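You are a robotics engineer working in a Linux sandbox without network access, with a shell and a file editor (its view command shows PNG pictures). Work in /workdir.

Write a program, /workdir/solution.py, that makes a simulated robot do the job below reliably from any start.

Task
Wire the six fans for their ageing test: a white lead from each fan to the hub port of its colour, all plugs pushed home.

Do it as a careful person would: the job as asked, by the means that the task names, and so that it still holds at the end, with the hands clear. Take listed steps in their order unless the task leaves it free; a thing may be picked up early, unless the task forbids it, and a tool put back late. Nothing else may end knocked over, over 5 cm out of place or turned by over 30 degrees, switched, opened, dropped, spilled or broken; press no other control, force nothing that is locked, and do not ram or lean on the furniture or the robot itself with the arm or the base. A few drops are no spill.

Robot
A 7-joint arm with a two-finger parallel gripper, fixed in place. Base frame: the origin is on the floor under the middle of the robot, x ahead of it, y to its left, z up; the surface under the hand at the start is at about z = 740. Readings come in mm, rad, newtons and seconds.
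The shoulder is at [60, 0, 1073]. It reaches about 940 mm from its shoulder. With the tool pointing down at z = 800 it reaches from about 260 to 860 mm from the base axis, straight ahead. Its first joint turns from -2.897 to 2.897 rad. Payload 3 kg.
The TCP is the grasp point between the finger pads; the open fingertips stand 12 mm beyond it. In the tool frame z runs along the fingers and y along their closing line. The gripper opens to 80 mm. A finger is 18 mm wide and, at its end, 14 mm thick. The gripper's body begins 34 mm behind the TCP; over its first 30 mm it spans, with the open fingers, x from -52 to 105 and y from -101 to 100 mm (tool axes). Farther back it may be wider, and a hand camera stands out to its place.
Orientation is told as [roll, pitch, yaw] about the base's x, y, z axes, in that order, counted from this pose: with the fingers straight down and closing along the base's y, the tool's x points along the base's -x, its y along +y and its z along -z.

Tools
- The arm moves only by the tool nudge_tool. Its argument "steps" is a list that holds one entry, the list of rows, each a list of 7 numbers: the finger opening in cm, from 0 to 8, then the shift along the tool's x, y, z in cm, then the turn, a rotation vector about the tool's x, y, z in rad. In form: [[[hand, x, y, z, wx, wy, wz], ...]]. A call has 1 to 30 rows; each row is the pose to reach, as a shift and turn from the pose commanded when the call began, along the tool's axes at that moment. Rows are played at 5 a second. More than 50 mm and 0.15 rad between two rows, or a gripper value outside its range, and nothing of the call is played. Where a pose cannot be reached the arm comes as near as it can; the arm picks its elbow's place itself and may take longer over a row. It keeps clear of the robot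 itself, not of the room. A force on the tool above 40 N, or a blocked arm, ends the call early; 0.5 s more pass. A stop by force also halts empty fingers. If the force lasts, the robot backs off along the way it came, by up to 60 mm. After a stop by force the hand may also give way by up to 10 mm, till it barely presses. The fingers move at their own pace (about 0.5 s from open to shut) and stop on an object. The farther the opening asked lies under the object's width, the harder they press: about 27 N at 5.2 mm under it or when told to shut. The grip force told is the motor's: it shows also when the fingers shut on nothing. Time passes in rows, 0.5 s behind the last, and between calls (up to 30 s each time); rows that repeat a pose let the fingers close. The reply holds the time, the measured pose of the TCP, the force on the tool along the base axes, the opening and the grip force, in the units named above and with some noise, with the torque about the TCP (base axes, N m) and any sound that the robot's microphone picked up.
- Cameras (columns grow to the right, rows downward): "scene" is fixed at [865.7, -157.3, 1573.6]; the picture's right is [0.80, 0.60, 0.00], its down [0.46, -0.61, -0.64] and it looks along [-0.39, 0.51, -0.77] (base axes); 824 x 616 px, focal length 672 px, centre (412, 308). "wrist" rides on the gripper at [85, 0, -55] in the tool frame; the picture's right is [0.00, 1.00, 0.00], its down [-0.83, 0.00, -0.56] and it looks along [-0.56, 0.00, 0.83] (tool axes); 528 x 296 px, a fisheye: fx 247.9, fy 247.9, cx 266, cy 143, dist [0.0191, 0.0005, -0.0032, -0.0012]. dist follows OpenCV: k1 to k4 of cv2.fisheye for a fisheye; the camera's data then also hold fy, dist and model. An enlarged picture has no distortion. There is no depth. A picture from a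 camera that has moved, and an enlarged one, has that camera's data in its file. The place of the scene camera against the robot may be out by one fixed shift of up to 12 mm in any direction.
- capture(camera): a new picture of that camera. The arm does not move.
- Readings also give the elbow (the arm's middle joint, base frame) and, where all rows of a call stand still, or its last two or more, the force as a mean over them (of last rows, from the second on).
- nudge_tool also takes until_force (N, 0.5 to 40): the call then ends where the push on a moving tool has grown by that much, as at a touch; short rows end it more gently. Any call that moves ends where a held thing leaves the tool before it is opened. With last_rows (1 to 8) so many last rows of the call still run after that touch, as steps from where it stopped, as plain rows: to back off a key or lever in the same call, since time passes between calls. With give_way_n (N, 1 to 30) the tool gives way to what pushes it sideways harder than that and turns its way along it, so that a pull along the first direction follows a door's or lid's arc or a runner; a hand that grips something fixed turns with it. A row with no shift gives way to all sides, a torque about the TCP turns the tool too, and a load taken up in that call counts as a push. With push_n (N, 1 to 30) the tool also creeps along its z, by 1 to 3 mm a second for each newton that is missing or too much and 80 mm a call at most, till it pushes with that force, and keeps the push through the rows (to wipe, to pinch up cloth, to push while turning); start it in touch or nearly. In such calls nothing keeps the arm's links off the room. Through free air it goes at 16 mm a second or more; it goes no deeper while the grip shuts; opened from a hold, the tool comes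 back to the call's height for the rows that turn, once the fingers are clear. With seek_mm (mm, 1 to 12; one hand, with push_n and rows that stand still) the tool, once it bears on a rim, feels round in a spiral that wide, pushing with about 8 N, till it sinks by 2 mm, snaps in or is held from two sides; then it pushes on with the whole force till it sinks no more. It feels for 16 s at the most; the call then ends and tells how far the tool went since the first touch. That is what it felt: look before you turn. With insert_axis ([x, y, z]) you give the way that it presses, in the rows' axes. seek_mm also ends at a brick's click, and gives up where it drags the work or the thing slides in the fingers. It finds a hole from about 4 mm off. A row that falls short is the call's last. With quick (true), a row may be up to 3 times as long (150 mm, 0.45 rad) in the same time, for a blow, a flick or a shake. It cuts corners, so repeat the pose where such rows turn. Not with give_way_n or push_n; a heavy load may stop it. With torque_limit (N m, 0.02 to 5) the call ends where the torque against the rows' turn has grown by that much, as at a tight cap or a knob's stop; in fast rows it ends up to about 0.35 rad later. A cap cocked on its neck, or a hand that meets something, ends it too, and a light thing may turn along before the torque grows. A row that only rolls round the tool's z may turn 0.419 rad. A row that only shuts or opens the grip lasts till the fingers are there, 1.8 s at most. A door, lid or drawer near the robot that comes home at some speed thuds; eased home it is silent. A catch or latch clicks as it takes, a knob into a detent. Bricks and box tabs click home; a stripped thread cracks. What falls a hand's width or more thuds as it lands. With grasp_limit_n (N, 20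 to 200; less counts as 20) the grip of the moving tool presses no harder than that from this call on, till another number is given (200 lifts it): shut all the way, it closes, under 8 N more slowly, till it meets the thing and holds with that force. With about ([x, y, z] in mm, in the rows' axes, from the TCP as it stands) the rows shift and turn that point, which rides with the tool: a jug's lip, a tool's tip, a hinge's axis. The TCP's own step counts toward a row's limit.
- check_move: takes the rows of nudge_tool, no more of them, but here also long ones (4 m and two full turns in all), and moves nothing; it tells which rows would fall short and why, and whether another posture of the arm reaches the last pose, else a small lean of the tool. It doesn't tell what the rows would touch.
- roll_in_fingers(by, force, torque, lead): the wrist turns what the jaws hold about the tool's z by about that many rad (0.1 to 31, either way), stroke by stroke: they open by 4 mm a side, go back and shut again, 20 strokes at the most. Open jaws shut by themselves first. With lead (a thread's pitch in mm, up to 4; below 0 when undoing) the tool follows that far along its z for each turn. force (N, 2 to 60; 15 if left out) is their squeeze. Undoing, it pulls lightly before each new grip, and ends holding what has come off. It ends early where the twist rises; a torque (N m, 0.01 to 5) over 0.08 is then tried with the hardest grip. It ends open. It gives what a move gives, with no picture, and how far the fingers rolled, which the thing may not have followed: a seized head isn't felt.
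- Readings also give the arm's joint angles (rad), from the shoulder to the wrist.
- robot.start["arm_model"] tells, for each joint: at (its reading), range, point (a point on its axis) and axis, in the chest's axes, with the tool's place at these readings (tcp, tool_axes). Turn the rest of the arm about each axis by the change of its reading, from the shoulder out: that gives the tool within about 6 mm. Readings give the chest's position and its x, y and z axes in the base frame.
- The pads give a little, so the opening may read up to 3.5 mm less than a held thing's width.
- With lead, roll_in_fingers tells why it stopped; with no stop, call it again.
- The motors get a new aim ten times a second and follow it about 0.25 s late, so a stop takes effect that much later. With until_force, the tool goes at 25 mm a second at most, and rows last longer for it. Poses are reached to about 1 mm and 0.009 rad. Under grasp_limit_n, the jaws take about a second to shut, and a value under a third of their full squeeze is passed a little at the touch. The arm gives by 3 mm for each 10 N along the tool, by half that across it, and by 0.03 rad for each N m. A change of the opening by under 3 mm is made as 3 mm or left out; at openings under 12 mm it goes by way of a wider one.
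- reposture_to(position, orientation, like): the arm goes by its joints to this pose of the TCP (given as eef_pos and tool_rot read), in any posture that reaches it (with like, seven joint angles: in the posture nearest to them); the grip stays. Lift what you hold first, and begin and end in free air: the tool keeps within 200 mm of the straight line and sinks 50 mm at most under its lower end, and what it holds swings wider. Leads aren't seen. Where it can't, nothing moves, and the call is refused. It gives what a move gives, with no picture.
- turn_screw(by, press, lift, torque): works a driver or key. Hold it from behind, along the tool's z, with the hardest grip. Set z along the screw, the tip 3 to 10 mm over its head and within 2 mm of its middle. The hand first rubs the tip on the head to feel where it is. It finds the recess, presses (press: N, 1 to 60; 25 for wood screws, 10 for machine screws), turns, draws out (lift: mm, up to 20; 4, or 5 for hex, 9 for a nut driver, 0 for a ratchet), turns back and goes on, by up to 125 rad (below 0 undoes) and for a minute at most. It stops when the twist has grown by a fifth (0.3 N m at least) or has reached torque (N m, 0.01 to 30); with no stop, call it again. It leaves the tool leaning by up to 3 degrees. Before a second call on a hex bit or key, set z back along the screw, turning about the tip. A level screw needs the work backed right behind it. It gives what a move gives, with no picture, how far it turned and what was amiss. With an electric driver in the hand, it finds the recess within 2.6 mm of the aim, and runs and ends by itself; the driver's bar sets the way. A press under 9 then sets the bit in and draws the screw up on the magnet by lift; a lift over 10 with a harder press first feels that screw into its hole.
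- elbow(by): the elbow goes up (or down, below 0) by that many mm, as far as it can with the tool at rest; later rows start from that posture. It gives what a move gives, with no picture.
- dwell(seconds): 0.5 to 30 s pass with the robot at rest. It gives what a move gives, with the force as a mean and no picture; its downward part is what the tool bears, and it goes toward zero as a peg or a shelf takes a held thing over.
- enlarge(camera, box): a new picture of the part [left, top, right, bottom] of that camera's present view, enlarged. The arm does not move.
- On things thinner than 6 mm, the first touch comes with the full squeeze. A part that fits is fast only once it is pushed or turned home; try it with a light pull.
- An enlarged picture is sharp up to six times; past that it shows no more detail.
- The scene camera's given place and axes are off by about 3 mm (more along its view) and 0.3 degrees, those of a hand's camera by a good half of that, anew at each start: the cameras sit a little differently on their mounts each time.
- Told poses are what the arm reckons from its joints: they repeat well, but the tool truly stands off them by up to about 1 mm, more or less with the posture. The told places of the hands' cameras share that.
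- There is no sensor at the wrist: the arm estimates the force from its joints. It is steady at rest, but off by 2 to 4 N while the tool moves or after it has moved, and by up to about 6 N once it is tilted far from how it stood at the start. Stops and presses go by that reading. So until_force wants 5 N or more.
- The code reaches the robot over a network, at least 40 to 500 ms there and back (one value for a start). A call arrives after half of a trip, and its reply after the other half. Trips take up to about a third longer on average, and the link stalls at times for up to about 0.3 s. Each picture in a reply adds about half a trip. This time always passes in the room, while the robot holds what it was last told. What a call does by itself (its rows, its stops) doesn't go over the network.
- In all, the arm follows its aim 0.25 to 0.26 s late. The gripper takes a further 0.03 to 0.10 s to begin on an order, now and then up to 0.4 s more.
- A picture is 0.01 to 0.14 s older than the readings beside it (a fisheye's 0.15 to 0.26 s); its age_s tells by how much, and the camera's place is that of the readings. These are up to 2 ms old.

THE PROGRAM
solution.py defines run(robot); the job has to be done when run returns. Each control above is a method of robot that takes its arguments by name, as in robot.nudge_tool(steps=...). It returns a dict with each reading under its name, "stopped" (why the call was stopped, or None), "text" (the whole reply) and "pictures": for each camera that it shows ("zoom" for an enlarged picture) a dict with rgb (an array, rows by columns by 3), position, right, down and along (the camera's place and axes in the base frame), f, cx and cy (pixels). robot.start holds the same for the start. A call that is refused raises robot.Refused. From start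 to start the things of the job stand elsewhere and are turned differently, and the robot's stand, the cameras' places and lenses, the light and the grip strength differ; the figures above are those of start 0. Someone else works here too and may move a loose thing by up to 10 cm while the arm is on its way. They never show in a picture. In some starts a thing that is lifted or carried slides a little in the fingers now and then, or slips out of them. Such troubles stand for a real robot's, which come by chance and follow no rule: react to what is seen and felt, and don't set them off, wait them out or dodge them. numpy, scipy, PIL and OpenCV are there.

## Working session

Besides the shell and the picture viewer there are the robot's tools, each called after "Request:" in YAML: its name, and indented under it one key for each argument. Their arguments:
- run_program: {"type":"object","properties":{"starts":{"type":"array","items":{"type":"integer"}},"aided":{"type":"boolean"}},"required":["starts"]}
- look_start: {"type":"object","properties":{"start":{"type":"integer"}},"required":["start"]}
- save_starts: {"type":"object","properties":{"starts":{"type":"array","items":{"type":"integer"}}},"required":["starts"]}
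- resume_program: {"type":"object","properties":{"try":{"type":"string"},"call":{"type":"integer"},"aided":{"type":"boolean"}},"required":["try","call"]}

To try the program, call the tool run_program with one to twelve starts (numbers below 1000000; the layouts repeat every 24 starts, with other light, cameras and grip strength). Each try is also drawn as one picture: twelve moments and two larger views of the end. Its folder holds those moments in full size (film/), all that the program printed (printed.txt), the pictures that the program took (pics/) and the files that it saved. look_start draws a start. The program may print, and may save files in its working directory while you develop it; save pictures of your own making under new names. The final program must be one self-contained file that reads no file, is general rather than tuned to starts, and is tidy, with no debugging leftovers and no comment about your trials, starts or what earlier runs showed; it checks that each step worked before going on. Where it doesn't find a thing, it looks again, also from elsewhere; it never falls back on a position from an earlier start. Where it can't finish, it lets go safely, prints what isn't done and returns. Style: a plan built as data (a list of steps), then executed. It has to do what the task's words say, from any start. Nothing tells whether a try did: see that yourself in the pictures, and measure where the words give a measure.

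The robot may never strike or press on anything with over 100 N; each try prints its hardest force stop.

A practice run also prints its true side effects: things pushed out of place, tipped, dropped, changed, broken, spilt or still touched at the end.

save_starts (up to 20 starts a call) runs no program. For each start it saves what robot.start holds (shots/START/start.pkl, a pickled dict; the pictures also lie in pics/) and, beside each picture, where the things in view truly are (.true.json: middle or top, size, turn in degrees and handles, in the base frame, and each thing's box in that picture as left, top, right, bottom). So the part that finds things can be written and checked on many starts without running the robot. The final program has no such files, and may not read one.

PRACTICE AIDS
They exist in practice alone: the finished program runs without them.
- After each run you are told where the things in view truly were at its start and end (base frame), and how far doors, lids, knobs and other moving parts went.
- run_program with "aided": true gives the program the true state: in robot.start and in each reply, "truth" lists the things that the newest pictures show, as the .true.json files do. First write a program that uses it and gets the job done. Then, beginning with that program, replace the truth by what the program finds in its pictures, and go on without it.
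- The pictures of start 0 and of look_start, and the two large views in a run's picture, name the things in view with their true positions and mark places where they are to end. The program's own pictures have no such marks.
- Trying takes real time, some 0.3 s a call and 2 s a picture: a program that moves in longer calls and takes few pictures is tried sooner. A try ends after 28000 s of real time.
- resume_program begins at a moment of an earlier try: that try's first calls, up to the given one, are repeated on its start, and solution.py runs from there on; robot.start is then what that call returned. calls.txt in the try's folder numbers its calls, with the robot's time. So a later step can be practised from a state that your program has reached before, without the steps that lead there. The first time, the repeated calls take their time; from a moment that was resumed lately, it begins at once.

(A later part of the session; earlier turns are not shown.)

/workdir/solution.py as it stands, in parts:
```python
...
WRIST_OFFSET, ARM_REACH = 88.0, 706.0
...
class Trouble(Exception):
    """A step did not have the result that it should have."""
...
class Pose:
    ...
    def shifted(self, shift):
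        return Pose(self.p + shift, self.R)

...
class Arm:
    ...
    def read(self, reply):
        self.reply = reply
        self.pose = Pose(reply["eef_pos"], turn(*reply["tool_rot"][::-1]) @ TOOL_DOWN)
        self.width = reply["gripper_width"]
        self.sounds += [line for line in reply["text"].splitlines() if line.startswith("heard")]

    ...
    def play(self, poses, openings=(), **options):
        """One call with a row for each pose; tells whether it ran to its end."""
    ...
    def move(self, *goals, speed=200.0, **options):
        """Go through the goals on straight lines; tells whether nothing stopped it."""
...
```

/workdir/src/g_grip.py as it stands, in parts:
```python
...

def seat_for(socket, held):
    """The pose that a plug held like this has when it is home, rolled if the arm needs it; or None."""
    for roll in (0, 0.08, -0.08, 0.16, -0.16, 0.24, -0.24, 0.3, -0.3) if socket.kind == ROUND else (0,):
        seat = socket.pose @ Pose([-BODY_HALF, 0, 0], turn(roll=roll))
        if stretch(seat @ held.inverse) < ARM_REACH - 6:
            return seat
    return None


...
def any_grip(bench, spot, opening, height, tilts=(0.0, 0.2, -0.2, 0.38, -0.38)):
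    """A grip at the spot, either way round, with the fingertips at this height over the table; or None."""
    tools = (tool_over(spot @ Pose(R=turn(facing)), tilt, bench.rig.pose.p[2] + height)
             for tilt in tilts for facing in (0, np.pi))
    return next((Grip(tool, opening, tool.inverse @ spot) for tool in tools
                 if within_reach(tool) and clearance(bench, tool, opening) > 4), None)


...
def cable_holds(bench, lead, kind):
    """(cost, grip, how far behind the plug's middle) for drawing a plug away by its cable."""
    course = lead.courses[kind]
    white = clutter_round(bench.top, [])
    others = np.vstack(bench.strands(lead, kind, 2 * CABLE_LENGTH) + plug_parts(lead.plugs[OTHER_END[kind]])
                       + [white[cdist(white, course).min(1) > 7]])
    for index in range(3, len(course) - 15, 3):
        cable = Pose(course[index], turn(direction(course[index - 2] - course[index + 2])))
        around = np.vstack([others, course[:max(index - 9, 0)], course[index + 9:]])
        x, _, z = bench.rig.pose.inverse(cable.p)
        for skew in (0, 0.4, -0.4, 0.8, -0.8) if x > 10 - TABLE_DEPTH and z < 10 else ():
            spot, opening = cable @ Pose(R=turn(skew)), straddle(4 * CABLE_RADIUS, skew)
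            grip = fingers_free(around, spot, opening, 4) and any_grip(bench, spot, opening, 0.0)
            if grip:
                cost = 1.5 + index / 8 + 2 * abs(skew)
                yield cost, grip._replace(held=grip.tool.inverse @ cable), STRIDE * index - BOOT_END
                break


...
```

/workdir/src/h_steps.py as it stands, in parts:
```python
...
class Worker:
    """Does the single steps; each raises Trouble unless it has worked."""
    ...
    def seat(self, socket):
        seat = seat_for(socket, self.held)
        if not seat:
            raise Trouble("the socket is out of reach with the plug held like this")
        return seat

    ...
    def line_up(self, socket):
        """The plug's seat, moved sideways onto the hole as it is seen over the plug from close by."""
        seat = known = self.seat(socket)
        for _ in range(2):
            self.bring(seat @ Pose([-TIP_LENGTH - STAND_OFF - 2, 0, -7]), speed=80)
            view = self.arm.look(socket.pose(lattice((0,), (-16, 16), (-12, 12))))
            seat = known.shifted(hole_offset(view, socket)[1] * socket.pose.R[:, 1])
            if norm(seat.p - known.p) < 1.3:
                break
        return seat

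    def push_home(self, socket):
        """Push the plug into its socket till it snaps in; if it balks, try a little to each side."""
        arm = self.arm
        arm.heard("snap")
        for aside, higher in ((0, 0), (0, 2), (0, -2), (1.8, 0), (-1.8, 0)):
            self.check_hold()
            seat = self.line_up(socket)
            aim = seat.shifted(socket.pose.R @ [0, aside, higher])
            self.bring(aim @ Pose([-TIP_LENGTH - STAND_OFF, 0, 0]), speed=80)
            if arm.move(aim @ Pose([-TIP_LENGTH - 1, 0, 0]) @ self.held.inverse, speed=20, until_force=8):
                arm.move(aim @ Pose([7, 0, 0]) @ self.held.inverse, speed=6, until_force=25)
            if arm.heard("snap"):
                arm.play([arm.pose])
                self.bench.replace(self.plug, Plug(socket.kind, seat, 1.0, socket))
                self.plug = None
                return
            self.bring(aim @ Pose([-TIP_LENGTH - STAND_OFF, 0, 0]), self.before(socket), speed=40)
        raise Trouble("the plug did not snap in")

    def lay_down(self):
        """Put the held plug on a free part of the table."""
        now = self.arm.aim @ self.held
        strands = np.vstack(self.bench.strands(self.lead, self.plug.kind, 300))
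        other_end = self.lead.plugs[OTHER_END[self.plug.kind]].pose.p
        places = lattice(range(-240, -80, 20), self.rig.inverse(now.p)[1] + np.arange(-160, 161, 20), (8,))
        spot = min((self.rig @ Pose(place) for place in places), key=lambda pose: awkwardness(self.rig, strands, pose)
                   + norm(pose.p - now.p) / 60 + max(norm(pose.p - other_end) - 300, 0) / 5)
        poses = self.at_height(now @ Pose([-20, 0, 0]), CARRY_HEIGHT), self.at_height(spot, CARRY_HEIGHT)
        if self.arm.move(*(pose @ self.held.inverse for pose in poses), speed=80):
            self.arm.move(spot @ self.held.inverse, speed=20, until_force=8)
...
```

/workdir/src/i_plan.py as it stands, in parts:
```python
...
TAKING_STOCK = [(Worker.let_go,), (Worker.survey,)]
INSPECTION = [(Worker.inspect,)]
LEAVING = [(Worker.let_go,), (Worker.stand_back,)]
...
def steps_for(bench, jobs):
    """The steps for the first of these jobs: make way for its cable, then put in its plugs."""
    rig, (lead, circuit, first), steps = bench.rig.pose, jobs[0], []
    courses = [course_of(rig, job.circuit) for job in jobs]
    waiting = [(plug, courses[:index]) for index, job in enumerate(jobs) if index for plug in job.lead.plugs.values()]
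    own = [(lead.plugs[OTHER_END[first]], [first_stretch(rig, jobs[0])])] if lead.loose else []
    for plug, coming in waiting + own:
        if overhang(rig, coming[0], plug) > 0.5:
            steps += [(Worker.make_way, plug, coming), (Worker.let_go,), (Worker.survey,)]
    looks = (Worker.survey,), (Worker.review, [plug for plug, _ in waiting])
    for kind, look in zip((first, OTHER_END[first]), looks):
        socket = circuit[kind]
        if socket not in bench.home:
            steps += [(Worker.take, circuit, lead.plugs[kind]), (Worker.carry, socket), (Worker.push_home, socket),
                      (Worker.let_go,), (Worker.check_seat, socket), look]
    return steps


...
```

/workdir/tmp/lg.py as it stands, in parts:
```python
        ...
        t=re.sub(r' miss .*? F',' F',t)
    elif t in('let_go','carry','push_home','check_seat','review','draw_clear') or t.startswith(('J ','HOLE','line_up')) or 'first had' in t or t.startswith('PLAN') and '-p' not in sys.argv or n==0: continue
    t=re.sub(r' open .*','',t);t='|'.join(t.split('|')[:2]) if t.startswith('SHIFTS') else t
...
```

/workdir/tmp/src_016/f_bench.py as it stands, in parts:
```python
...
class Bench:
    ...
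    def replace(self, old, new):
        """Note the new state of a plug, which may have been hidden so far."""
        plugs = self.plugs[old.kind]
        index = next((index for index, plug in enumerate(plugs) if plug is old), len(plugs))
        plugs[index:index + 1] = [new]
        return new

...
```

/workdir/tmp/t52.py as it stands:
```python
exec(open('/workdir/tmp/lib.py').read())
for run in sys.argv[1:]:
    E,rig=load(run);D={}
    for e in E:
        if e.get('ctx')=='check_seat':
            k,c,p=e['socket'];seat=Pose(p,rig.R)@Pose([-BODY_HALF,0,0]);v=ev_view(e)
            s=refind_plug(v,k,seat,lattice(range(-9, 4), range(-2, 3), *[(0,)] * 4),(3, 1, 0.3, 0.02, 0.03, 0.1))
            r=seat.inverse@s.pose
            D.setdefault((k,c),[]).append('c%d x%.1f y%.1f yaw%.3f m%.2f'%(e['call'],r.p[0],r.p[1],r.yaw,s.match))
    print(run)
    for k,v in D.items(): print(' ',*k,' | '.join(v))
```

```bash
cd /workdir && python - <<'E'
def sub(f, a, b):
    s=open('src/'+f).read(); assert s.count(a)==1,(f,a,s.count(a)); open('src/'+f,'w').write(s.replace(a,b))
sub('g_grip.py','def seat_for(socket, held):','def seat_for(socket, held, margin=6):')
sub('g_grip.py','< ARM_REACH - 6:','< ARM_REACH - margin:')
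sub('h_steps.py','seat = seat_for(socket, self.held)\n','seat = seat_for(socket, self.held) or seat_for(socket, self.held, margin=0)\n')
sub('h_steps.py','''    def push_home(self, socket):''','''    def push_in(self, socket):''')
sub('h_steps.py','''        raise Trouble("the plug did not snap in")
''','''        raise Trouble("the plug did not snap in")

    def press_home(self, socket):
        """Press and ease off by turns till the plug goes no deeper, as one that is held askew jams short of home."""
        arm, inward = self.arm, socket.pose.R[:, 0]
        for _ in range(3):
            before = arm.pose
            arm.move(before.shifted(7 * inward), speed=6, until_force=25)
            arm.play([arm.pose])
            if (arm.pose.p - before.p) @ inward < 0.4:
                return
''')
sub('i_plan.py','''(Worker.carry, socket), (Worker.push_home, socket),
                      (Worker.let_go,), (Worker.check_seat, socket), look]''','''(Worker.carry, socket), (Worker.push_in, socket),
                      (Worker.press_home, socket), (Worker.let_go,), (Worker.check_seat, socket), look]''')
E
sed -i "s/'push_home','check_seat'/'push_home','push_in','press_home','check_seat'/" tmp/lg.py
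cat src/[a-y]_*.py | awk 'length>120{print NR": "$0}'; cat src/[a-z]_*.py > solution.py && python -c "import solution"
```

```text
(no output)
```

Request:
run_program:
  starts: [49,51,54,55,56,58,59,62,41,43,72,76]

```text
start 49: the program ran to its end; ended at 847 s after 564 calls; force stops 0; side effects: none; picture: runs/023_start49/film.png
truly, at the start (base frame, mm): test lead middle [614.0, -164.0, 742.0]; flat plug middle [756.0, -181.0, 744.0], turned -114.0 degrees; round plug middle [722.0, -258.0, 745.0], turned -114.0 degrees; test lead middle [437.0, -298.0, 742.0]; flat plug middle [577.0, -327.0, 744.0], turned -119.0 degrees; round plug middle [536.0, -401.0, 745.0], turned -119.0 degrees; test lead middle [542.0, -322.0, 743.0]; flat plug middle [674.0, -377.0, 744.0], turned -130.0 degrees; round plug middle [620.0, -442.0, 745.0], turned -130.0 degrees; test lead middle [408.0, -444.0, 743.0]; flat plug middle [549.0, -470.0, 744.0], turned -117.0 degrees; round plug middle [510.0, -543.0, 745.0], turned -119.0 degrees; test lead middle [333.0, -509.0, 743.0]; flat plug middle [433.0, -610.0, 744.0], turned -146.0 degrees; round plug middle [359.0, -650.0, 745.0], turned -154.0 degrees; test lead middle [114.0, -583.0, 742.0]
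truly, at the end (base frame, mm): test lead middle [618.0, -313.0, 771.0]; flat plug middle [593.0, -488.0, 782.0], turned -135.0 degrees; round plug middle [788.0, -293.0, 782.0], turned -135.0 degrees; test lead middle [564.0, -339.0, 758.0]; flat plug middle [618.0, -462.0, 782.0], turned -135.0 degrees; round plug middle [675.0, -406.0, 781.0], turned -135.0 degrees; test lead middle [574.0, -379.0, 761.0]; flat plug middle [542.0, -539.0, 782.0], turned -135.0 degrees; round plug middle [731.0, -349.0, 782.0], turned -135.0 degrees; test lead middle [415.0, -485.0, 757.0]; flat plug middle [567.0, -513.0, 782.0], turned -135.0 degrees; round plug middle [434.0, -646.0, 782.0], turned -135.0 degrees; test lead middle [345.0, -551.0, 758.0]; flat plug middle [491.0, -590.0, 782.0], turned -135.0 degrees; round plug middle [378.0, -703.0, 782.0], turned -135.0 degrees; test lead middle [337.0, -577.0, 762.0]
T740.1 M R U M S All six fans are wired. real 1266 s, 564 calls

start 51: the program ran to its end; ended at 805 s after 527 calls; force stops 0; side effects: none; picture: runs/023_start51/film.png
truly, at the start (base frame, mm): test lead middle [644.0, -213.0, 743.0]; flat plug middle [782.0, -238.0, 744.0], turned -120.0 degrees; round plug middle [748.0, -315.0, 745.0], turned -117.0 degrees; test lead middle [591.0, -208.0, 743.0]; flat plug middle [674.0, -325.0, 745.0], turned -158.0 degrees; round plug middle [595.0, -350.0, 745.0], turned -162.0 degrees; test lead middle [446.0, -414.0, 742.0]; flat plug middle [584.0, -448.0, 744.0], turned -121.0 degrees; round plug middle [541.0, -520.0, 745.0], turned -121.0 degrees; test lead middle [340.0, -424.0, 743.0]; flat plug middle [482.0, -437.0, 744.0], turned -112.0 degrees; round plug middle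 [450.0, -515.0, 745.0], turned -112.0 degrees; test lead middle [257.0, -586.0, 742.0]; flat plug middle [376.0, -665.0, 744.0], turned -140.0 degrees; round plug middle [312.0, -718.0, 745.0], turned -140.0 degrees; test lead middle [40.0, -696.0, 742.0]
truly, at the end (base frame, mm): test lead middle [517.0, -431.0, 767.0]; flat plug middle [583.0, -498.0, 782.0], turned -135.0 degrees; round plug middle [639.0, -441.0, 782.0], turned -135.0 degrees; test lead middle [586.0, -341.0, 765.0]; flat plug middle [557.0, -523.0, 782.0], turned -135.0 degrees; round plug middle [752.0, -328.0, 782.0], turned -135.0 degrees; test lead middle [372.0, -527.0, 758.0]; flat plug middle [532.0, -549.0, 782.0], turned -135.0 degrees; round plug middle [399.0, -682.0, 782.0], turned -135.0 degrees; test lead middle [534.0, -427.0, 761.0]; flat plug middle [506.0, -574.0, 782.0], turned -135.0 degrees; round plug middle [696.0, -385.0, 782.0], turned -135.0 degrees; test lead middle [312.0, -585.0, 758.0]; flat plug middle [455.0, -625.0, 782.0], turned -135.0 degrees; round plug middle [343.0, -738.0, 782.0], turned -135.0 degrees; test lead middle [301.0, -613.0, 762.0]
T740.4 M U Rx2 All six fans are wired. real 1222 s, 527 calls

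start 54: the program ran to its end; ended at 718 s after 606 calls; force stops 0; side effects: none; picture: runs/023_start54/film.png
truly, at the start (base frame, mm): test lead middle [173.0, 327.0, 741.0]; flat plug middle [250.0, 447.0, 744.0], turned -50.0 degrees; round plug middle [305.0, 383.0, 745.0], turned -50.0 degrees; test lead middle [217.0, 386.0, 742.0]; flat plug middle [305.0, 497.0, 744.0], turned -56.0 degrees; round plug middle [353.0, 428.0, 745.0], turned -56.0 degrees; test lead middle [380.0, 334.0, 743.0]; flat plug middle [415.0, 480.0, 744.0], turned -48.0 degrees; round plug middle [472.0, 417.0, 745.0], turned -48.0 degrees; test lead middle [387.0, 202.0, 742.0]; flat plug middle [424.0, 340.0, 744.0], turned -32.0 degrees; round plug middle [495.0, 295.0, 745.0], turned -32.0 degrees; test lead middle [405.0, 75.0, 738.0]; flat plug middle [476.0, 198.0, 744.0], turned -47.0 degrees; round plug middle [533.0, 137.0, 746.0], turned -48.0 degrees; test lead middle [682.0, 8.0, 742.0]
truly, at the end (base frame, mm): test lead middle [342.0, 434.0, 764.0]; flat plug middle [523.0, 416.0, 782.0], turned -45.0 degrees; round plug middle [328.0, 611.0, 782.0], turned 127.0 degrees; test lead middle [380.0, 384.0, 761.0]; flat plug middle [498.0, 441.0, 782.0], turned -45.0 degrees; round plug middle [441.0, 498.0, 782.0], turned -45.0 degrees; test lead middle [416.0, 400.0, 761.0]; flat plug middle [574.0, 365.0, 782.0], turned -46.0 degrees; round plug middle [385.0, 554.0, 782.0], turned -44.0 degrees; test lead middle [521.0, 237.0, 759.0]; flat plug middle [549.0, 390.0, 782.0], turned -45.0 degrees; round plug middle [682.0, 258.0, 782.0], turned -45.0 degrees; test lead middle [584.0, 171.0, 758.0]; flat plug middle [625.0, 314.0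, 782.0], turned -45.0 degrees; round plug middle [738.0, 201.0, 782.0], turned -45.0 degrees; test lead middle [613.0, 160.0, 763.0]
T740.4 Mx2 R S Rx2 S R All six fans are wired. real 1713 s, 606 calls

start 55: the program ran to its end; ended at 805 s after 573 calls; force stops 0; side effects: none; picture: runs/023_start55/film.png
truly, at the start (base frame, mm): test lead middle [84.0, 447.0, 742.0]; flat plug middle [91.0, 590.0, 744.0], turned -20.0 degrees; round plug middle [170.0, 561.0, 746.0], turned -20.0 degrees; test lead middle [112.0, 514.0, 745.0]; flat plug middle [232.0, 584.0, 744.0], turned -77.0 degrees; round plug middle [251.0, 502.0, 745.0], turned -77.0 degrees; test lead middle [364.0, 187.0, 742.0]; flat plug middle [363.0, 329.0, 744.0], turned -17.0 degrees; round plug middle [444.0, 305.0, 745.0], turned -17.0 degrees; test lead middle [349.0, 296.0, 745.0]; flat plug middle [432.0, 392.0, 744.0], turned -44.0 degrees; round plug middle [493.0, 334.0, 745.0], turned -44.0 degrees; test lead middle [469.0, 122.0, 742.0]; flat plug middle [520.0, 256.0, 744.0], turned -38.0 degrees; round plug middle [586.0, 204.0, 745.0], turned -38.0 degrees; test lead middle [506.0, 1.0, 742.0]
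truly, at the end (base frame, mm): test lead middle [241.0, 474.0, 772.0]; flat plug middle [417.0, 451.0, 782.0], turned -45.0 degrees; round plug middle [222.0, 646.0, 782.0], turned -45.0 degrees; test lead middle [296.0, 454.0, 771.0]; flat plug middle [468.0, 400.0, 782.0], turned -45.0 degrees; round plug middle [279.0, 590.0, 782.0], turned -45.0 degrees; test lead middle [415.0, 272.0, 758.0]; flat plug middle [443.0, 426.0, 782.0], turned -45.0 degrees; round plug middle [576.0, 293.0, 782.0], turned -45.0 degrees; test lead middle [279.0, 419.0, 760.0]; flat plug middle [392.0, 477.0, 782.0], turned -45.0 degrees; round plug middle [335.0, 533.0, 782.0], turned -45.0 degrees; test lead middle [480.0, 204.0, 757.0]; flat plug middle [519.0, 349.0, 782.0], turned -45.0 degrees; round plug middle [632.0, 236.0, 782.0], turned -45.0 degrees; test lead middle [507.0, 196.0, 762.0]
T740.3 S U S U S All six fans are wired. real 1273 s, 573 calls

start 56: the program ran to its end; ended at 615 s after 554 calls; force stops 0; side effects: none; picture: runs/023_start56/film.png
truly, at the start (base frame, mm): test lead middle [121.0, 490.0, 742.0]; flat plug middle [141.0, 632.0, 744.0], turned -25.0 degrees; round plug middle [218.0, 596.0, 745.0], turned -26.0 degrees; test lead middle [180.0, 387.0, 742.0]; flat plug middle [285.0, 485.0, 744.0], turned -64.0 degrees; round plug middle [321.0, 409.0, 745.0], turned -64.0 degrees; test lead middle [315.0, 317.0, 745.0]; flat plug middle [354.0, 453.0, 744.0], turned -37.0 degrees; round plug middle [421.0, 403.0, 745.0], turned -37.0 degrees; test lead middle [312.0, 323.0, 742.0]; flat plug middle [402.0, 434.0, 744.0], turned -56.0 degrees; round plug middle [449.0, 364.0, 745.0], turned -56.0 degrees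; test lead middle [467.0, 258.0, 742.0]; flat plug middle [569.0, 358.0, 744.0], turned -63.0 degrees; round plug middle [608.0, 284.0, 745.0], turned -63.0 degrees; test lead middle [518.0, 101.0, 742.0]
truly, at the end (base frame, mm): test lead middle [275.0, 511.0, 771.0]; flat plug middle [452.0, 487.0, 782.0], turned -45.0 degrees; round plug middle [258.0, 682.0, 782.0], turned -45.0 degrees; test lead middle [385.0, 567.0, 801.0]; flat plug middle [503.0, 436.0, 782.0], turned -45.0 degrees; round plug middle [313.0, 625.0, 782.0], turned -46.0 degrees; test lead middle [435.0, 343.0, 764.0]; flat plug middle [478.0, 461.0, 782.0], turned -45.0 degrees; round plug middle [611.0, 328.0, 782.0], turned -45.0 degrees; test lead middle [336.0, 435.0, 760.0]; flat plug middle [427.0, 512.0, 782.0], turned -45.0 degrees; round plug middle [371.0, 569.0, 782.0], turned -45.0 degrees; test lead middle [520.0, 235.0, 757.0]; flat plug middle [554.0, 385.0, 782.0], turned -45.0 degrees; round plug middle [668.0, 272.0, 782.0], turned -45.0 degrees; test lead middle [542.0, 231.0, 761.0]
T740.1 M R S All six fans are wired. real 1156 s, 554 calls

start 58: the program ran to its end; ended at 839 s after 610 calls; force stops 0; side effects: none; picture: runs/023_start58/film.png
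truly, at the start (base frame, mm): test lead middle [199.0, 615.0, 742.0]; flat plug middle [279.0, 733.0, 744.0], turned -51.0 degrees; round plug middle [332.0, 668.0, 745.0], turned -51.0 degrees; test lead middle [370.0, 479.0, 743.0]; flat plug middle [380.0, 622.0, 744.0], turned -25.0 degrees; round plug middle [458.0, 590.0, 746.0], turned -24.0 degrees; test lead middle [407.0, 459.0, 742.0]; flat plug middle [500.0, 569.0, 744.0], turned -56.0 degrees; round plug middle [544.0, 497.0, 745.0], turned -57.0 degrees; test lead middle [502.0, 233.0, 743.0]; flat plug middle [520.0, 375.0, 744.0], turned -23.0 degrees; round plug middle [598.0, 340.0, 745.0], turned -28.0 degrees; test lead middle [584.0, 176.0, 742.0]; flat plug middle [664.0, 295.0, 744.0], turned -51.0 degrees; round plug middle [716.0, 229.0, 745.0], turned -52.0 degrees; test lead middle [628.0, 247.0, 743.0]
truly, at the end (base frame, mm): test lead middle [383.0, 549.0, 771.0]; flat plug middle [559.0, 522.0, 782.0], turned -45.0 degrees; round plug middle [363.0, 717.0, 782.0], turned -45.0 degrees; test lead middle [419.0, 487.0, 756.0]; flat plug middle [533.0, 548.0, 782.0], turned -45.0 degrees; round plug middle [476.0, 604.0, 782.0], turned -45.0 degrees; test lead middle [452.0, 504.0, 767.0]; flat plug middle [609.0, 471.0, 782.0], turned -45.0 degrees; round plug middle [420.0, 661.0, 782.0], turned -45.0 degrees; test lead middle [557.0, 342.0, 759.0]; flat plug middle [584.0, 496.0, 782.0], turned -45.0 degrees; round plug middle [717.0, 364.0, 782.0], turned -45.0 degrees; test lead middle [650.0, 266.0, 761.0]; flat plug middle [635.0, 446.0, 782.0], turned -45.0 degrees; round plug middle [830.0, 251.0, 782.0], turned -45.0 degrees; test lead middle [644.0, 264.0, 757.0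]
T739.7 Mx2 R Mx2 R S All six fans are wired. real 1274 s, 610 calls

start 59: the program ran to its end; ended at 833 s after 624 calls; force stops 2, the hardest at 40 N; side effects: none; picture: runs/023_start59/film.png
truly, at the start (base frame, mm): test lead middle [191.0, 505.0, 742.0]; flat plug middle [233.0, 641.0, 744.0], turned -34.0 degrees; round plug middle [303.0, 594.0, 745.0], turned -34.0 degrees; test lead middle [266.0, 304.0, 741.0]; flat plug middle [371.0, 399.0, 744.0], turned -65.0 degrees; round plug middle [407.0, 324.0, 745.0], turned -70.0 degrees; test lead middle [348.0, 322.0, 742.0]; flat plug middle [448.0, 424.0, 744.0], turned -61.0 degrees; round plug middle [488.0, 350.0, 745.0], turned -61.0 degrees; test lead middle [521.0, 253.0, 743.0]; flat plug middle [592.0, 378.0, 744.0], turned -47.0 degrees; round plug middle [648.0, 315.0, 745.0], turned -46.0 degrees; test lead middle [506.0, 137.0, 742.0]; flat plug middle [569.0, 262.0, 744.0], turned -55.0 degrees; round plug middle [633.0, 205.0, 745.0], turned -44.0 degrees; test lead middle [622.0, 80.0, 742.0]
truly, at the end (base frame, mm): test lead middle [383.0, 477.0, 771.0]; flat plug middle [559.0, 451.0, 782.0], turned -45.0 degrees; round plug middle [363.0, 647.0, 782.0], turned -45.0 degrees; test lead middle [449.0, 430.0, 767.0]; flat plug middle [610.0, 400.0, 782.0], turned -45.0 degrees; round plug middle [420.0, 590.0, 782.0], turned -45.0 degrees; test lead middle [414.0, 421.0, 756.0]; flat plug middle [533.0, 477.0, 782.0], turned -45.0 degrees; round plug middle [477.0, 534.0, 782.0], turned -45.0 degrees; test lead middle [563.0, 266.0, 758.0]; flat plug middle [584.0, 426.0, 782.0], turned -45.0 degrees; round plug middle [717.0, 293.0, 782.0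], turned -45.0 degrees; test lead middle [648.0, 197.0, 760.0]; flat plug middle [635.0, 375.0, 782.0], turned -45.0 degrees; round plug middle [830.0, 180.0, 782.0], turned -45.0 degrees; test lead middle [628.0, 197.0, 759.0]
T739.4 R M R M R the fingers shut to 9.1 mm on what should be 3.5 mm wide. Sx2 All six fans are wired. real 1297 s, 624 calls

start 62: the program ran to its end; ended at 743 s after 624 calls; force stops 0; side effects: none; picture: runs/023_start62/film.png
truly, at the start (base frame, mm): test lead middle [430.0, -92.0, 742.0]; flat plug middle [555.0, -161.0, 744.0], turned -136.0 degrees; round plug middle [494.0, -220.0, 745.0], turned -136.0 degrees; test lead middle [194.0, -305.0, 742.0]; flat plug middle [336.0, -314.0, 744.0], turned -111.0 degrees; round plug middle [307.0, -393.0, 745.0], turned -111.0 degrees; test lead middle [223.0, -419.0, 745.0]; flat plug middle [368.0, -422.0, 744.0], turned -115.0 degrees; round plug middle [332.0, -498.0, 745.0], turned -115.0 degrees; test lead middle [173.0, -469.0, 742.0]; flat plug middle [297.0, -540.0, 744.0], turned -137.0 degrees; round plug middle [235.0, -597.0, 745.0], turned -137.0 degrees; test lead middle [35.0, -648.0, 742.0]; flat plug middle [177.0, -665.0, 744.0], turned -114.0 degrees; round plug middle [143.0, -742.0, 745.0], turned -114.0 degrees; test lead middle [-130.0, -642.0, 743.0]
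truly, at the end (base frame, mm): test lead middle [405.0, -312.0, 771.0]; flat plug middle [380.0, -488.0, 782.0], turned -135.0 degrees; round plug middle [576.0, -293.0, 782.0], turned -135.0 degrees; test lead middle [350.0, -363.0, 773.0]; flat plug middle [329.0, -539.0, 782.0], turned -135.0 degrees; round plug middle [519.0, -349.0, 782.0], turned -135.0 degrees; test lead middle [340.0, -359.0, 761.0]; flat plug middle [406.0, -462.0, 782.0], turned -135.0 degrees; round plug middle [463.0, -406.0, 782.0], turned -135.0 degrees; test lead middle [201.0, -486.0, 759.0]; flat plug middle [355.0, -514.0, 782.0], turned -135.0 degrees; round plug middle [222.0, -647.0, 782.0], turned -135.0 degrees; test lead middle [134.0, -550.0, 758.0]; flat plug middle [279.0, -590.0, 782.0], turned -135.0 degrees; round plug middle [166.0, -703.0, 782.0], turned -135.0 degrees; test lead middle [124.0, -578.0, 762.0]
T741.1 M W R M R M R S All six fans are wired. real 1306 s, 624 calls

start 41: the program ran to its end; ended at 710 s after 566 calls; force stops 1, the hardest at 40 N; side effects: none; picture: runs/023_start41/film.png
truly, at the start (base frame, mm): test lead middle [175.0, 449.0, 743.0]; flat plug middle [223.0, 584.0, 744.0], turned -36.0 degrees; round plug middle [290.0, 534.0, 745.0], turned -39.0 degrees; test lead middle [198.0, 372.0, 743.0]; flat plug middle [305.0, 460.0, 745.0], turned -64.0 degrees; round plug middle [343.0, 388.0, 745.0], turned -68.0 degrees; test lead middle [317.0, 295.0, 742.0]; flat plug middle [415.0, 410.0, 744.0], turned -73.0 degrees; round plug middle [439.0, 329.0, 745.0], turned -73.0 degrees; test lead middle [435.0, 142.0, 742.0]; flat plug middle [491.0, 274.0, 744.0], turned -40.0 degrees; round plug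 middle [556.0, 220.0, 745.0], turned -40.0 degrees; test lead middle [492.0, 30.0, 742.0]; flat plug middle [570.0, 149.0, 744.0], turned -50.0 degrees; round plug middle [624.0, 85.0, 745.0], turned -50.0 degrees; test lead middle [670.0, -8.0, 742.0]
truly, at the end (base frame, mm): test lead middle [317.0, 409.0, 771.0]; flat plug middle [488.0, 381.0, 782.0], turned -45.0 degrees; round plug middle [293.0, 576.0, 782.0], turned -45.0 degrees; test lead middle [338.0, 352.0, 762.0]; flat plug middle [462.0, 406.0, 782.0], turned -45.0 degrees; round plug middle [406.0, 463.0, 782.0], turned -45.0 degrees; test lead middle [471.0, 247.0, 763.0]; flat plug middle [513.0, 355.0, 782.0], turned -45.0 degrees; round plug middle [646.0, 222.0, 782.0], turned -45.0 degrees; test lead middle [400.0, 330.0, 765.0]; flat plug middle [539.0, 330.0, 782.0], turned -45.0 degrees; round plug middle [349.0, 519.0, 782.0], turned -44.0 degrees; test lead middle [547.0, 139.0, 757.0]; flat plug middle [590.0, 279.0, 782.0], turned -45.0 degrees; round plug middle [703.0, 166.0, 782.0], turned -45.0 degrees; test lead middle [580.0, 123.0, 760.0]
T740.9 M Rx2 the fingers came down on something. S All six fans are wired. real 1243 s, 566 calls

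start 43: the program ran to its end; ended at 971 s after 661 calls; force stops 0; side effects: none; picture: runs/023_start43/film.png
truly, at the start (base frame, mm): test lead middle [205.0, 597.0, 742.0]; flat plug middle [273.0, 723.0, 744.0], turned -45.0 degrees; round plug middle [332.0, 663.0, 745.0], turned -45.0 degrees; test lead middle [265.0, 481.0, 743.0]; flat plug middle [373.0, 574.0, 744.0], turned -67.0 degrees; round plug middle [407.0, 497.0, 745.0], turned -67.0 degrees; test lead middle [347.0, 494.0, 742.0]; flat plug middle [450.0, 592.0, 744.0], turned -63.0 degrees; round plug middle [488.0, 517.0, 745.0], turned -63.0 degrees; test lead middle [470.0, 382.0, 742.0]; flat plug middle [566.0, 487.0, 744.0], turned -60.0 degrees; round plug middle [609.0, 415.0, 745.0], turned -60.0 degrees; test lead middle [556.0, 180.0, 742.0]; flat plug middle [630.0, 302.0, 744.0], turned -48.0 degrees; round plug middle [686.0, 240.0, 745.0], turned -48.0 degrees; test lead middle [718.0, 171.0, 742.0]
truly, at the end (base frame, mm): test lead middle [405.0, 501.0, 760.0]; flat plug middle [533.0, 547.0, 782.0], turned -45.0 degrees; round plug middle [477.0, 604.0, 782.0], turned -45.0 degrees; test lead middle [452.0, 518.0, 766.0]; flat plug middle [610.0, 471.0, 782.0], turned -45.0 degrees; round plug middle [420.0, 660.0, 782.0], turned -45.0 degrees; test lead middle [403.0, 555.0, 762.0]; flat plug middle [559.0, 522.0, 782.0], turned -45.0 degrees; round plug middle [364.0, 717.0, 782.0], turned -45.0 degrees; test lead middle [556.0, 343.0, 757.0]; flat plug middle [584.0, 497.0, 782.0], turned -45.0 degrees; round plug middle [717.0, 364.0, 782.0], turned -45.0 degrees; test lead middle [617.0, 280.0, 759.0]; flat plug middle [661.0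, 420.0, 782.0], turned -45.0 degrees; round plug middle [774.0, 307.0, 782.0], turned -45.0 degrees; test lead middle [650.0, 265.0, 760.0]
T739.9 Mx2 R Sx3 M R All six fans are wired. real 1508 s, 661 calls

start 72: the program ran to its end; ended at 705 s after 593 calls; force stops 0; side effects: none; picture: runs/023_start72/film.png
truly, at the start (base frame, mm): test lead middle [270.0, 569.0, 742.0]; flat plug middle [353.0, 685.0, 744.0], turned -53.0 degrees; round plug middle [404.0, 618.0, 745.0], turned -53.0 degrees; test lead middle [329.0, 487.0, 742.0]; flat plug middle [428.0, 590.0, 744.0], turned -61.0 degrees; round plug middle [469.0, 516.0, 745.0], turned -61.0 degrees; test lead middle [441.0, 401.0, 743.0]; flat plug middle [559.0, 505.0, 744.0], turned -56.0 degrees; round plug middle [571.0, 401.0, 746.0], turned -62.0 degrees; test lead middle [460.0, 296.0, 742.0]; flat plug middle [511.0, 419.0, 744.0], turned -60.0 degrees; round plug middle [589.0, 372.0, 745.0], turned -41.0 degrees; test lead middle [451.0, 159.0, 736.0]; flat plug middle [533.0, 275.0, 744.0], turned -51.0 degrees; round plug middle [584.0, 209.0, 746.0], turned -53.0 degrees; test lead middle [645.0, 155.0, 742.0]
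truly, at the end (base frame, mm): test lead middle [413.0, 507.0, 762.0]; flat plug middle [594.0, 487.0, 782.0], turned -45.0 degrees; round plug middle [399.0, 682.0, 782.0], turned 134.0 degrees; test lead middle [442.0, 465.0, 759.0]; flat plug middle [568.0, 512.0, 782.0], turned -45.0 degrees; round plug middle [512.0, 569.0, 782.0], turned -45.0 degrees; test lead middle [645.0, 260.0, 759.0]; flat plug middle [696.0, 385.0, 782.0], turned -45.0 degrees; round plug middle [809.0, 272.0, 782.0], turned -45.0 degrees; test lead middle [475.0, 445.0, 763.0]; flat plug middle [645.0, 435.0, 782.0], turned 135.0 degrees; round plug middle [456.0, 625.0, 782.0], turned -45.0 degrees; test lead middle [589.0, 311.0, 759.0]; flat plug middle [619.0, 461.0, 782.0], turned -45.0 degrees; round plug middle [753.0, 328.0, 782.0], turned -45.0 degrees; test lead middle [684.0, 232.0, 758.0]
T740.5 Rx2 Sx4 All six fans are wired. real 1310 s, 593 calls

start 76: the program ran to its end; ended at 683 s after 576 calls; force stops 0; side effects: none; picture: runs/023_start76/film.png
truly, at the start (base frame, mm): test lead middle [170.0, 378.0, 742.0]; flat plug middle [246.0, 499.0, 744.0], turned -49.0 degrees; round plug middle [301.0, 436.0, 745.0], turned -49.0 degrees; test lead middle [320.0, 410.0, 743.0]; flat plug middle [356.0, 548.0, 744.0], turned -32.0 degrees; round plug middle [428.0, 503.0, 745.0], turned -32.0 degrees; test lead middle [304.0, 313.0, 743.0]; flat plug middle [414.0, 404.0, 745.0], turned -66.0 degrees; round plug middle [447.0, 325.0, 745.0], turned -69.0 degrees; test lead middle [435.0, 265.0, 742.0]; flat plug middle [487.0, 398.0, 744.0], turned -38.0 degrees; round plug middle [553.0, 345.0, 745.0], turned -39.0 degrees;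 test lead middle [402.0, 133.0, 743.0]; flat plug middle [500.0, 233.0, 745.0], turned -60.0 degrees; round plug middle [545.0, 161.0, 745.0], turned -64.0 degrees; test lead middle [589.0, -38.0, 742.0]
truly, at the end (base frame, mm): test lead middle [358.0, 488.0, 764.0]; flat plug middle [523.0, 416.0, 782.0], turned -45.0 degrees; round plug middle [328.0, 611.0, 782.0], turned -45.0 degrees; test lead middle [395.0, 382.0, 766.0]; flat plug middle [574.0, 365.0, 782.0], turned -45.0 degrees; round plug middle [385.0, 555.0, 782.0], turned 134.0 degrees; test lead middle [366.0, 401.0, 760.0]; flat plug middle [498.0, 441.0, 782.0], turned -45.0 degrees; round plug middle [441.0, 498.0, 782.0], turned -45.0 degrees; test lead middle [528.0, 230.0, 758.0]; flat plug middle [549.0, 390.0, 782.0], turned -45.0 degrees; round plug middle [682.0, 258.0, 782.0], turned -45.0 degrees; test lead middle [595.0, 161.0, 757.0]; flat plug middle [625.0, 314.0, 782.0], turned -45.0 degrees; round plug middle [738.0, 201.0, 782.0], turned -45.0 degrees; test lead middle [612.0, 161.0, 762.0]
T740.5 Sx2 M S All six fans are wired. real 1181 s, 576 calls
```

```bash
cd /workdir && python tmp/t52.py $(cd runs; ls -d 023_*) > tmp/seats.txt; awk '/^023/{r=$1} /x-[1-9]|x-0\.[89]|yaw-?0\.0[3-9]|yaw-?0\.[1-9]|m0\.[0-8]/{print r, $0}' tmp/seats.txt; grep -A12 023_start54 tmp/seats.txt | grep "round purple"; grep -h -B5 -A2 "passed its limit" runs/023_*/log.txt | sed -E 's/ +/ /g' | cut -c1-170
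cat > tmp/t53.py <<'E'
import glob,re,sys,numpy as np
A=[]
for f in sorted(glob.glob(f'/workdir/runs/{sys.argv[1]}/log.txt')):
    L=open(f).read().split('\n')
    for i,l in enumerate(L):
        if l.endswith('press_home'):
            X=lambda l:float(re.search(r'plug \[ *(\S+)',l)[1]);xs=[X(L[i-1])];j=i+1;Fs=[]
            while ' c' in L[j] and 'plug [' in L[j]:
                if 'until' not in L[j]: xs.append(X(L[j]))
                else: Fs.append('T' if 'TOUCH' in L[j] else re.search(r'F \[ *(\S+)',L[j])[1])
                j+=1
            d=np.diff(xs).round(1);A.append(d[0])
            if len(d)>2 or d[0]>0.8: print(f[14:25],xs[0],d,Fs)
print(len(A),np.percentile(A,[5,25,50,75,90,95,100]))
E
python tmp/t53.py '023_*'
```

```text
023_start56   flat blue c263 x-0.1 y0.2 yaw0.001 m0.99 | c538 x-0.1 y0.4 yaw-0.001 m0.89
023_start56   round green c366 x0.4 y0.7 yaw-0.031 m1.00 | c550 x-0.0 y0.6 yaw-0.016 m1.00
023_start56   flat purple c507 x0.1 y0.2 yaw-0.002 m0.88 | c541 x-0.2 y0.2 yaw-0.002 m0.88
  round purple c559 x0.2 y0.6 yaw-0.004 m1.00 | c605 x0.3 y0.7 yaw-0.003 m1.00
 15 16 green [ -0. -18. 42.] [ 0. 250.2 42. ]
 15 16 purple [ 0. 54. 42.] [ 0. 329.8 42. ]
 16 19 J [0.89, -0.218, -0.257, 2.025, -0.093, 1.616, -0.131]
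 33 20 survey 1 [6, 6] sure [21, 111, 107, 21, 112, 110] len [460, 456, 456, 456, 456, 456]
 33 20 feel_table
 37 32 c25 until_force tcp [-141.6 19.6 11.5] [ 0. -5.8 -0.1] miss [-1.1 -0.4 6.7] F [-0.3 1.1 0.2] w 13.2 0.1 stopped in row 13: the force on the tool passed its limit a
 37 32 TABLE 740.86
 37 32 let_go
--
 901 506 draw_clear
 903 506 SHIFTS 17 plug [-182 151] | 7 b59 [-235 210] | 7 b47 [-165 235] | 7 b71 [-234 210]
 906 510 grip [-239.1 172.3 12. ] [ 0. 0. -19.9] open 13.0 stretch 377
 907 514 c388 until_force tcp [-238.3 172.1 14.6] [ 0.1 -0.2 -19.8] miss [ 0.8 -0.2 -0.4] F [-0. -0.4 0.3] w 12.5 0.0 
 909 516 c389 until_force tcp [-238.5 172.3 12.1] [ 0. -0.2 -19.7] miss [ 0.6 -0.1 0.1] F [-0.9 -0.9 1.3] w 12.5 0.0 
 909 517 c390 tcp [-239. 172.1 12.1] [ 0. -0.2 -19.7] miss [ 0.1 -0.3 0.1] F [-3.5 -1.2 4.4] w 9.1 0.0 stopped in row 2: the force on the tool passed its limit at 40 N (t
 909 517 TROUBLE shut_on the fingers shut to 9.1 mm on what should be 3.5 mm wide
 909 517 let_go
--
 926 524 take flat green
 930 534 draw_clear
 932 534 SHIFTS 17 plug [-182 151] | 7 b59 [-233 211] | 7 b47 [-236 209] | 7 b71 [-234 210]
 935 538 grip [-260.3 181.1 12. ] [ 0. 0. -20.7] open 13.0 stretch 359
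 936 542 c410 until_force tcp [-259.8 181.2 15.1] [ 0.1 0. -20.7] miss [0.5 0.1 0.1] F [-0.6 0.1 1.1] w 13.2 0.0 
 937 544 c411 until_force tcp [-259.9 181. 12.2] [ 0.1 0. -20.7] miss [ 0.4 -0.1 0.2] F [-2.6 0.4 -0.2] w 13.2 0.0 stopped in row 4: the force on the tool passed its limi
 940 547 c413 tcp [-259.8 180.9 12.2] [ 0.1 0. -20.7] miss [ 0.1 -0.1 -0.3] F [-1.6 -0.7 -2. ] w 1.4 41.0 
 952 552 c414 until_force plug [-310.6 244.1 13.7] [ 0. 0. -20.7] miss [-0. 0.1 -0.1] F [-1.8 0.1 -2.9] w 1.2 40.5 
023_start41 -12.0 [0.3 0.8 0.4] ['-25.4', '-27.9', '-27.5']
023_start41 -12.4 [0.3 0.6 0.9] ['-25.', '-26.1', '-26.7']
023_start43 -12.0 [0.4 1.3 1.7] ['-26.', '-26.1', '-24.7']
023_start43 -11.8 [1.5 2.4 3.3] ['-22.2', '-23.6', '-26.9']
023_start43 -12.3 [1.3 1.6 3.2] ['-23.5', '-25.', '-24.']
023_start43 -12.8 [1.  1.3 2.5] ['-25.3', '-26.2', '-26.2']
023_start43 -11.9 [1.2 1.6 2.4] ['-24.7', '-24.5', '-25.2']
023_start51 -11.5 [0.6 1.2 2.9] ['-25.3', '-27.1', '-27.3']
023_start55 -12.9 [0.6 1.3 2.1] ['-22.3', '-23.1', '-24.3']
023_start55 -12.5 [1.4 2.5 3.2] ['-23.6', '-24.4', '-23.3']
023_start55 -11.5 [0.6 1.2 1.6] ['-21.8', '-22.9', '-22.1']
023_start55 -12.4 [0.6 1.5 2.4] ['-22.2', '-22.1', '-21.9']
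023_start56 -12.8 [0.4 1.4 2.9] ['-23.8', '-23.8', '-23.7']
023_start56 -11.7 [0.4 1.1 2.6] ['-24.9', '-25.3', '-24.8']
023_start56 -12.1 [0.5 1.5 2.2] ['-24.8', '-24.5', '-24.4']
023_start56 -13.6 [1.5 0.8 2.6] ['-21.4', '-23.', '-23.5']
023_start56 -12.0 [0.6 1.3 2. ] ['-24.6', '-24.1', '-24.6']
023_start62 -12.9 [0.3 1.4 1.6] ['-24.1', '-23.4', '-22.2']
023_start62 -11.2 [0.5 1.4 2.5] ['-21.6', '-22.2', '-22.9']
023_start62 -11.8 [0.6 1.5 2. ] ['-19.6', '-21.7', '-22.4']
144 [-0.1  0.   0.1  0.2  0.4  0.6  1.5]
```

View /workdir/runs/023_start56/film.png

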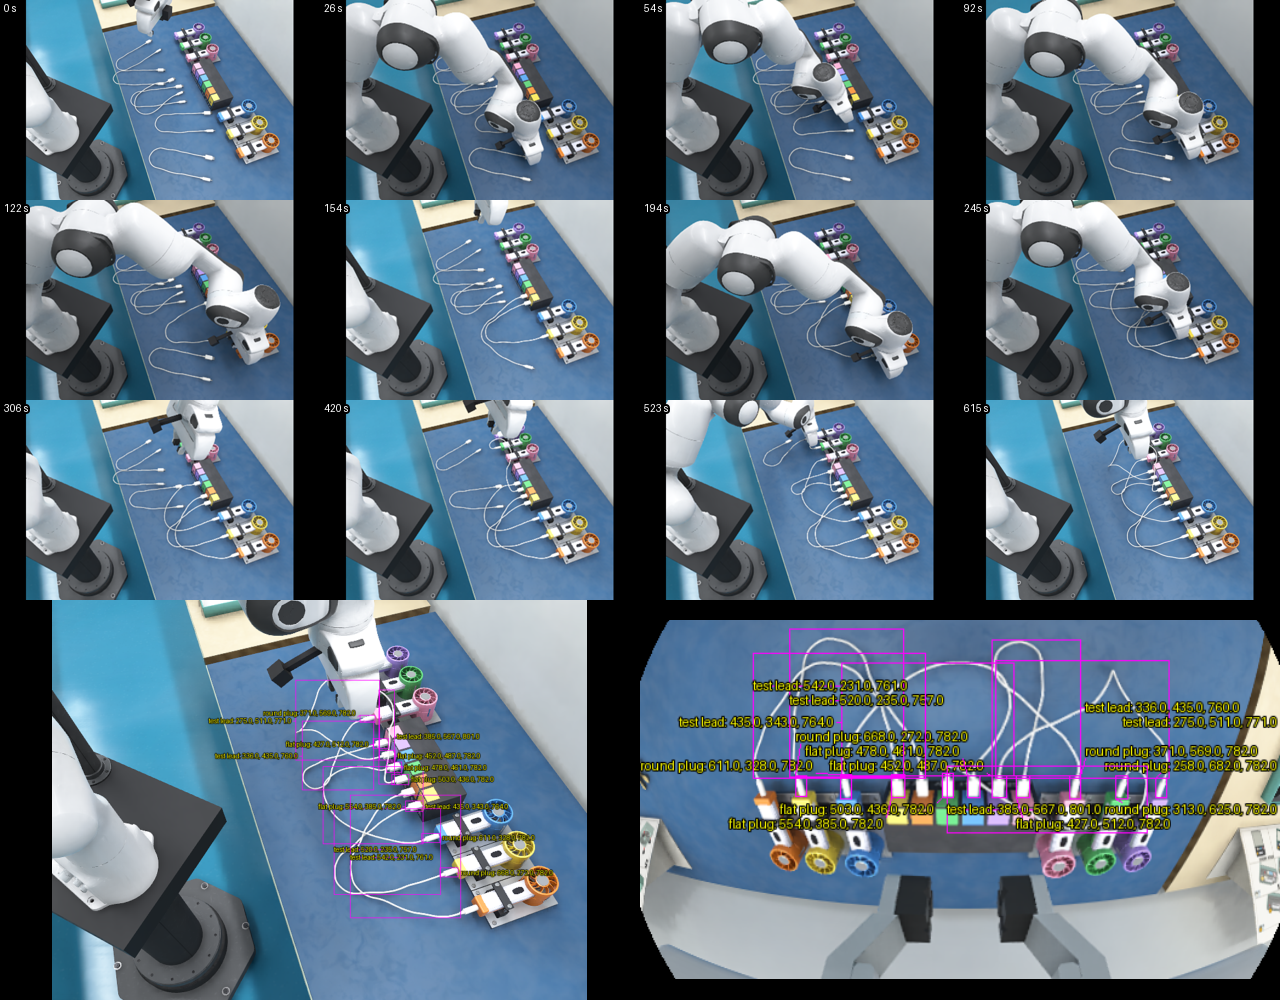

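```bash
cd /workdir && python - <<'E'
def sub(f, a, b):
    s=open('src/'+f).read(); assert s.count(a)==1,(f,a,s.count(a)); open('src/'+f,'w').write(s.replace(a,b))
sub('h_steps.py','''        for _ in range(3):
            before = arm.pose
            arm.move(before.shifted(7 * inward), speed=6, until_force=25)
''','''        for _ in range(2):
            before = arm.pose
            arm.move(before.shifted(5.5 * inward), speed=6, until_force=25)
''')
sub('h_steps.py','inward < 0.4:','inward < 0.5:')
sub('g_grip.py','any_grip(bench, spot, opening, 0.0)','any_grip(bench, spot, opening, 0.4)')
sub('i_plan.py','INSPECTION = [(Worker.inspect,)]','INSPECTION = [(Worker.inspect,), (Worker.survey,)]')
E
cat > tmp/unused.py <<'E'
import ast,re,sys
s=open('/workdir/solution.py').read();t=ast.parse(s)
names=set()
for n in ast.walk(t):
    if isinstance(n,(ast.FunctionDef,ast.ClassDef)): names.add(n.name)
    if isinstance(n,ast.Attribute) and isinstance(n.ctx,ast.Store): names.add(n.attr)
    if isinstance(n,ast.alias): names.add(n.asname or n.name)
for n in t.body:
    if isinstance(n,ast.Assign): names|={x.id for x in ast.walk(n.targets[0]) if isinstance(x,ast.Name)}
loads={n.id for n in ast.walk(t) if isinstance(n,ast.Name) and isinstance(n.ctx,ast.Load)}|{n.attr for n in ast.walk(t) if isinstance(n,ast.Attribute) and isinstance(n.ctx,ast.Load)}
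print('unused',names-loads)
for f in ast.walk(t):
    if isinstance(f,ast.FunctionDef):
        st={n.id for n in ast.walk(f) if isinstance(n,ast.Name) and isinstance(n.ctx,ast.Store)}|{a.arg for a in f.args.args}
        ld={n.id for n in ast.walk(f) if isinstance(n,ast.Name) and isinstance(n.ctx,ast.Load)}
        if st-ld-{'_'}: print(f.name,st-ld-{'_'})
print('nodoc',[f.name for f in ast.walk(t) if isinstance(f,ast.FunctionDef) and not ast.get_docstring(f) and f.end_lineno-f.lineno>6])
print('long',[i+1 for i,l in enumerate(s.split('\n')) if len(l)>120], 'sections',[len(m[1]) for m in re.finditer(r'(\n+)# -----',s)])
E
cat > tmp/build.sh <<'E'
cd /workdir && python - <<'P'
import glob
open('solution.py','w').write('\n\n\n'.join(open(f).read().strip('\n') for f in sorted(glob.glob('src/[a-y]_*.py')))+'\n')
P
E
sh tmp/build.sh; python tmp/unused.py; wc solution.py; grep -h "w [0-3]\.[0-9] " runs/02[13]_*/log.txt | grep "  tcp" | sed -E 's/.*tcp \[ *\S+ +\S+ +([0-9.]+) *\].* w (\S+) (\S+).*/\1:\2:\3/' | sort | tr '\n' ' '
```

```text
unused {'__matmul__', '__call__', '__init__'}
nodoc ['find_rig', 'run', '__init__', 'look_at_row', '__init__', '__init__', 'loose_plugs']
long [] sections [3, 3, 3, 3, 3, 3, 3, 3, 3]
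 1581  9567 81491 solution.py
11.7:1.9:29.8 11.8:1.3:39.9 11.8:1.7:32.8 11.9:1.4:35.4 11.9:1.5:40.0 11.9:1.9:30.0 11.9:1.9:31.8 11.9:2.1:32.2 12.1:1.3:40.3 12.1:1.5:41.8 12.1:1.8:29.2 12.1:1.8:35.7 12.1:2.2:23.7 12.1:2.2:23.9 12.1:2.3:27.3 12.2:1.2:41.4 12.2:1.3:40.4 12.2:1.4:41.0 12.2:1.4:42.1 12.2:1.6:30.3 12.2:2.2:23.8 12.2:3.0:7.6 12.3:1.4:42.0 12.4:1.4:36.0 12.:1.9:26.8 13.5:1.5:41.2 13.6:1.7:39.9 14.1:1.7:32.0 14.4:1.6:38.8 14.4:1.9:37.3 14.6:1.2:36.3 14.:1.4:39.9 
```

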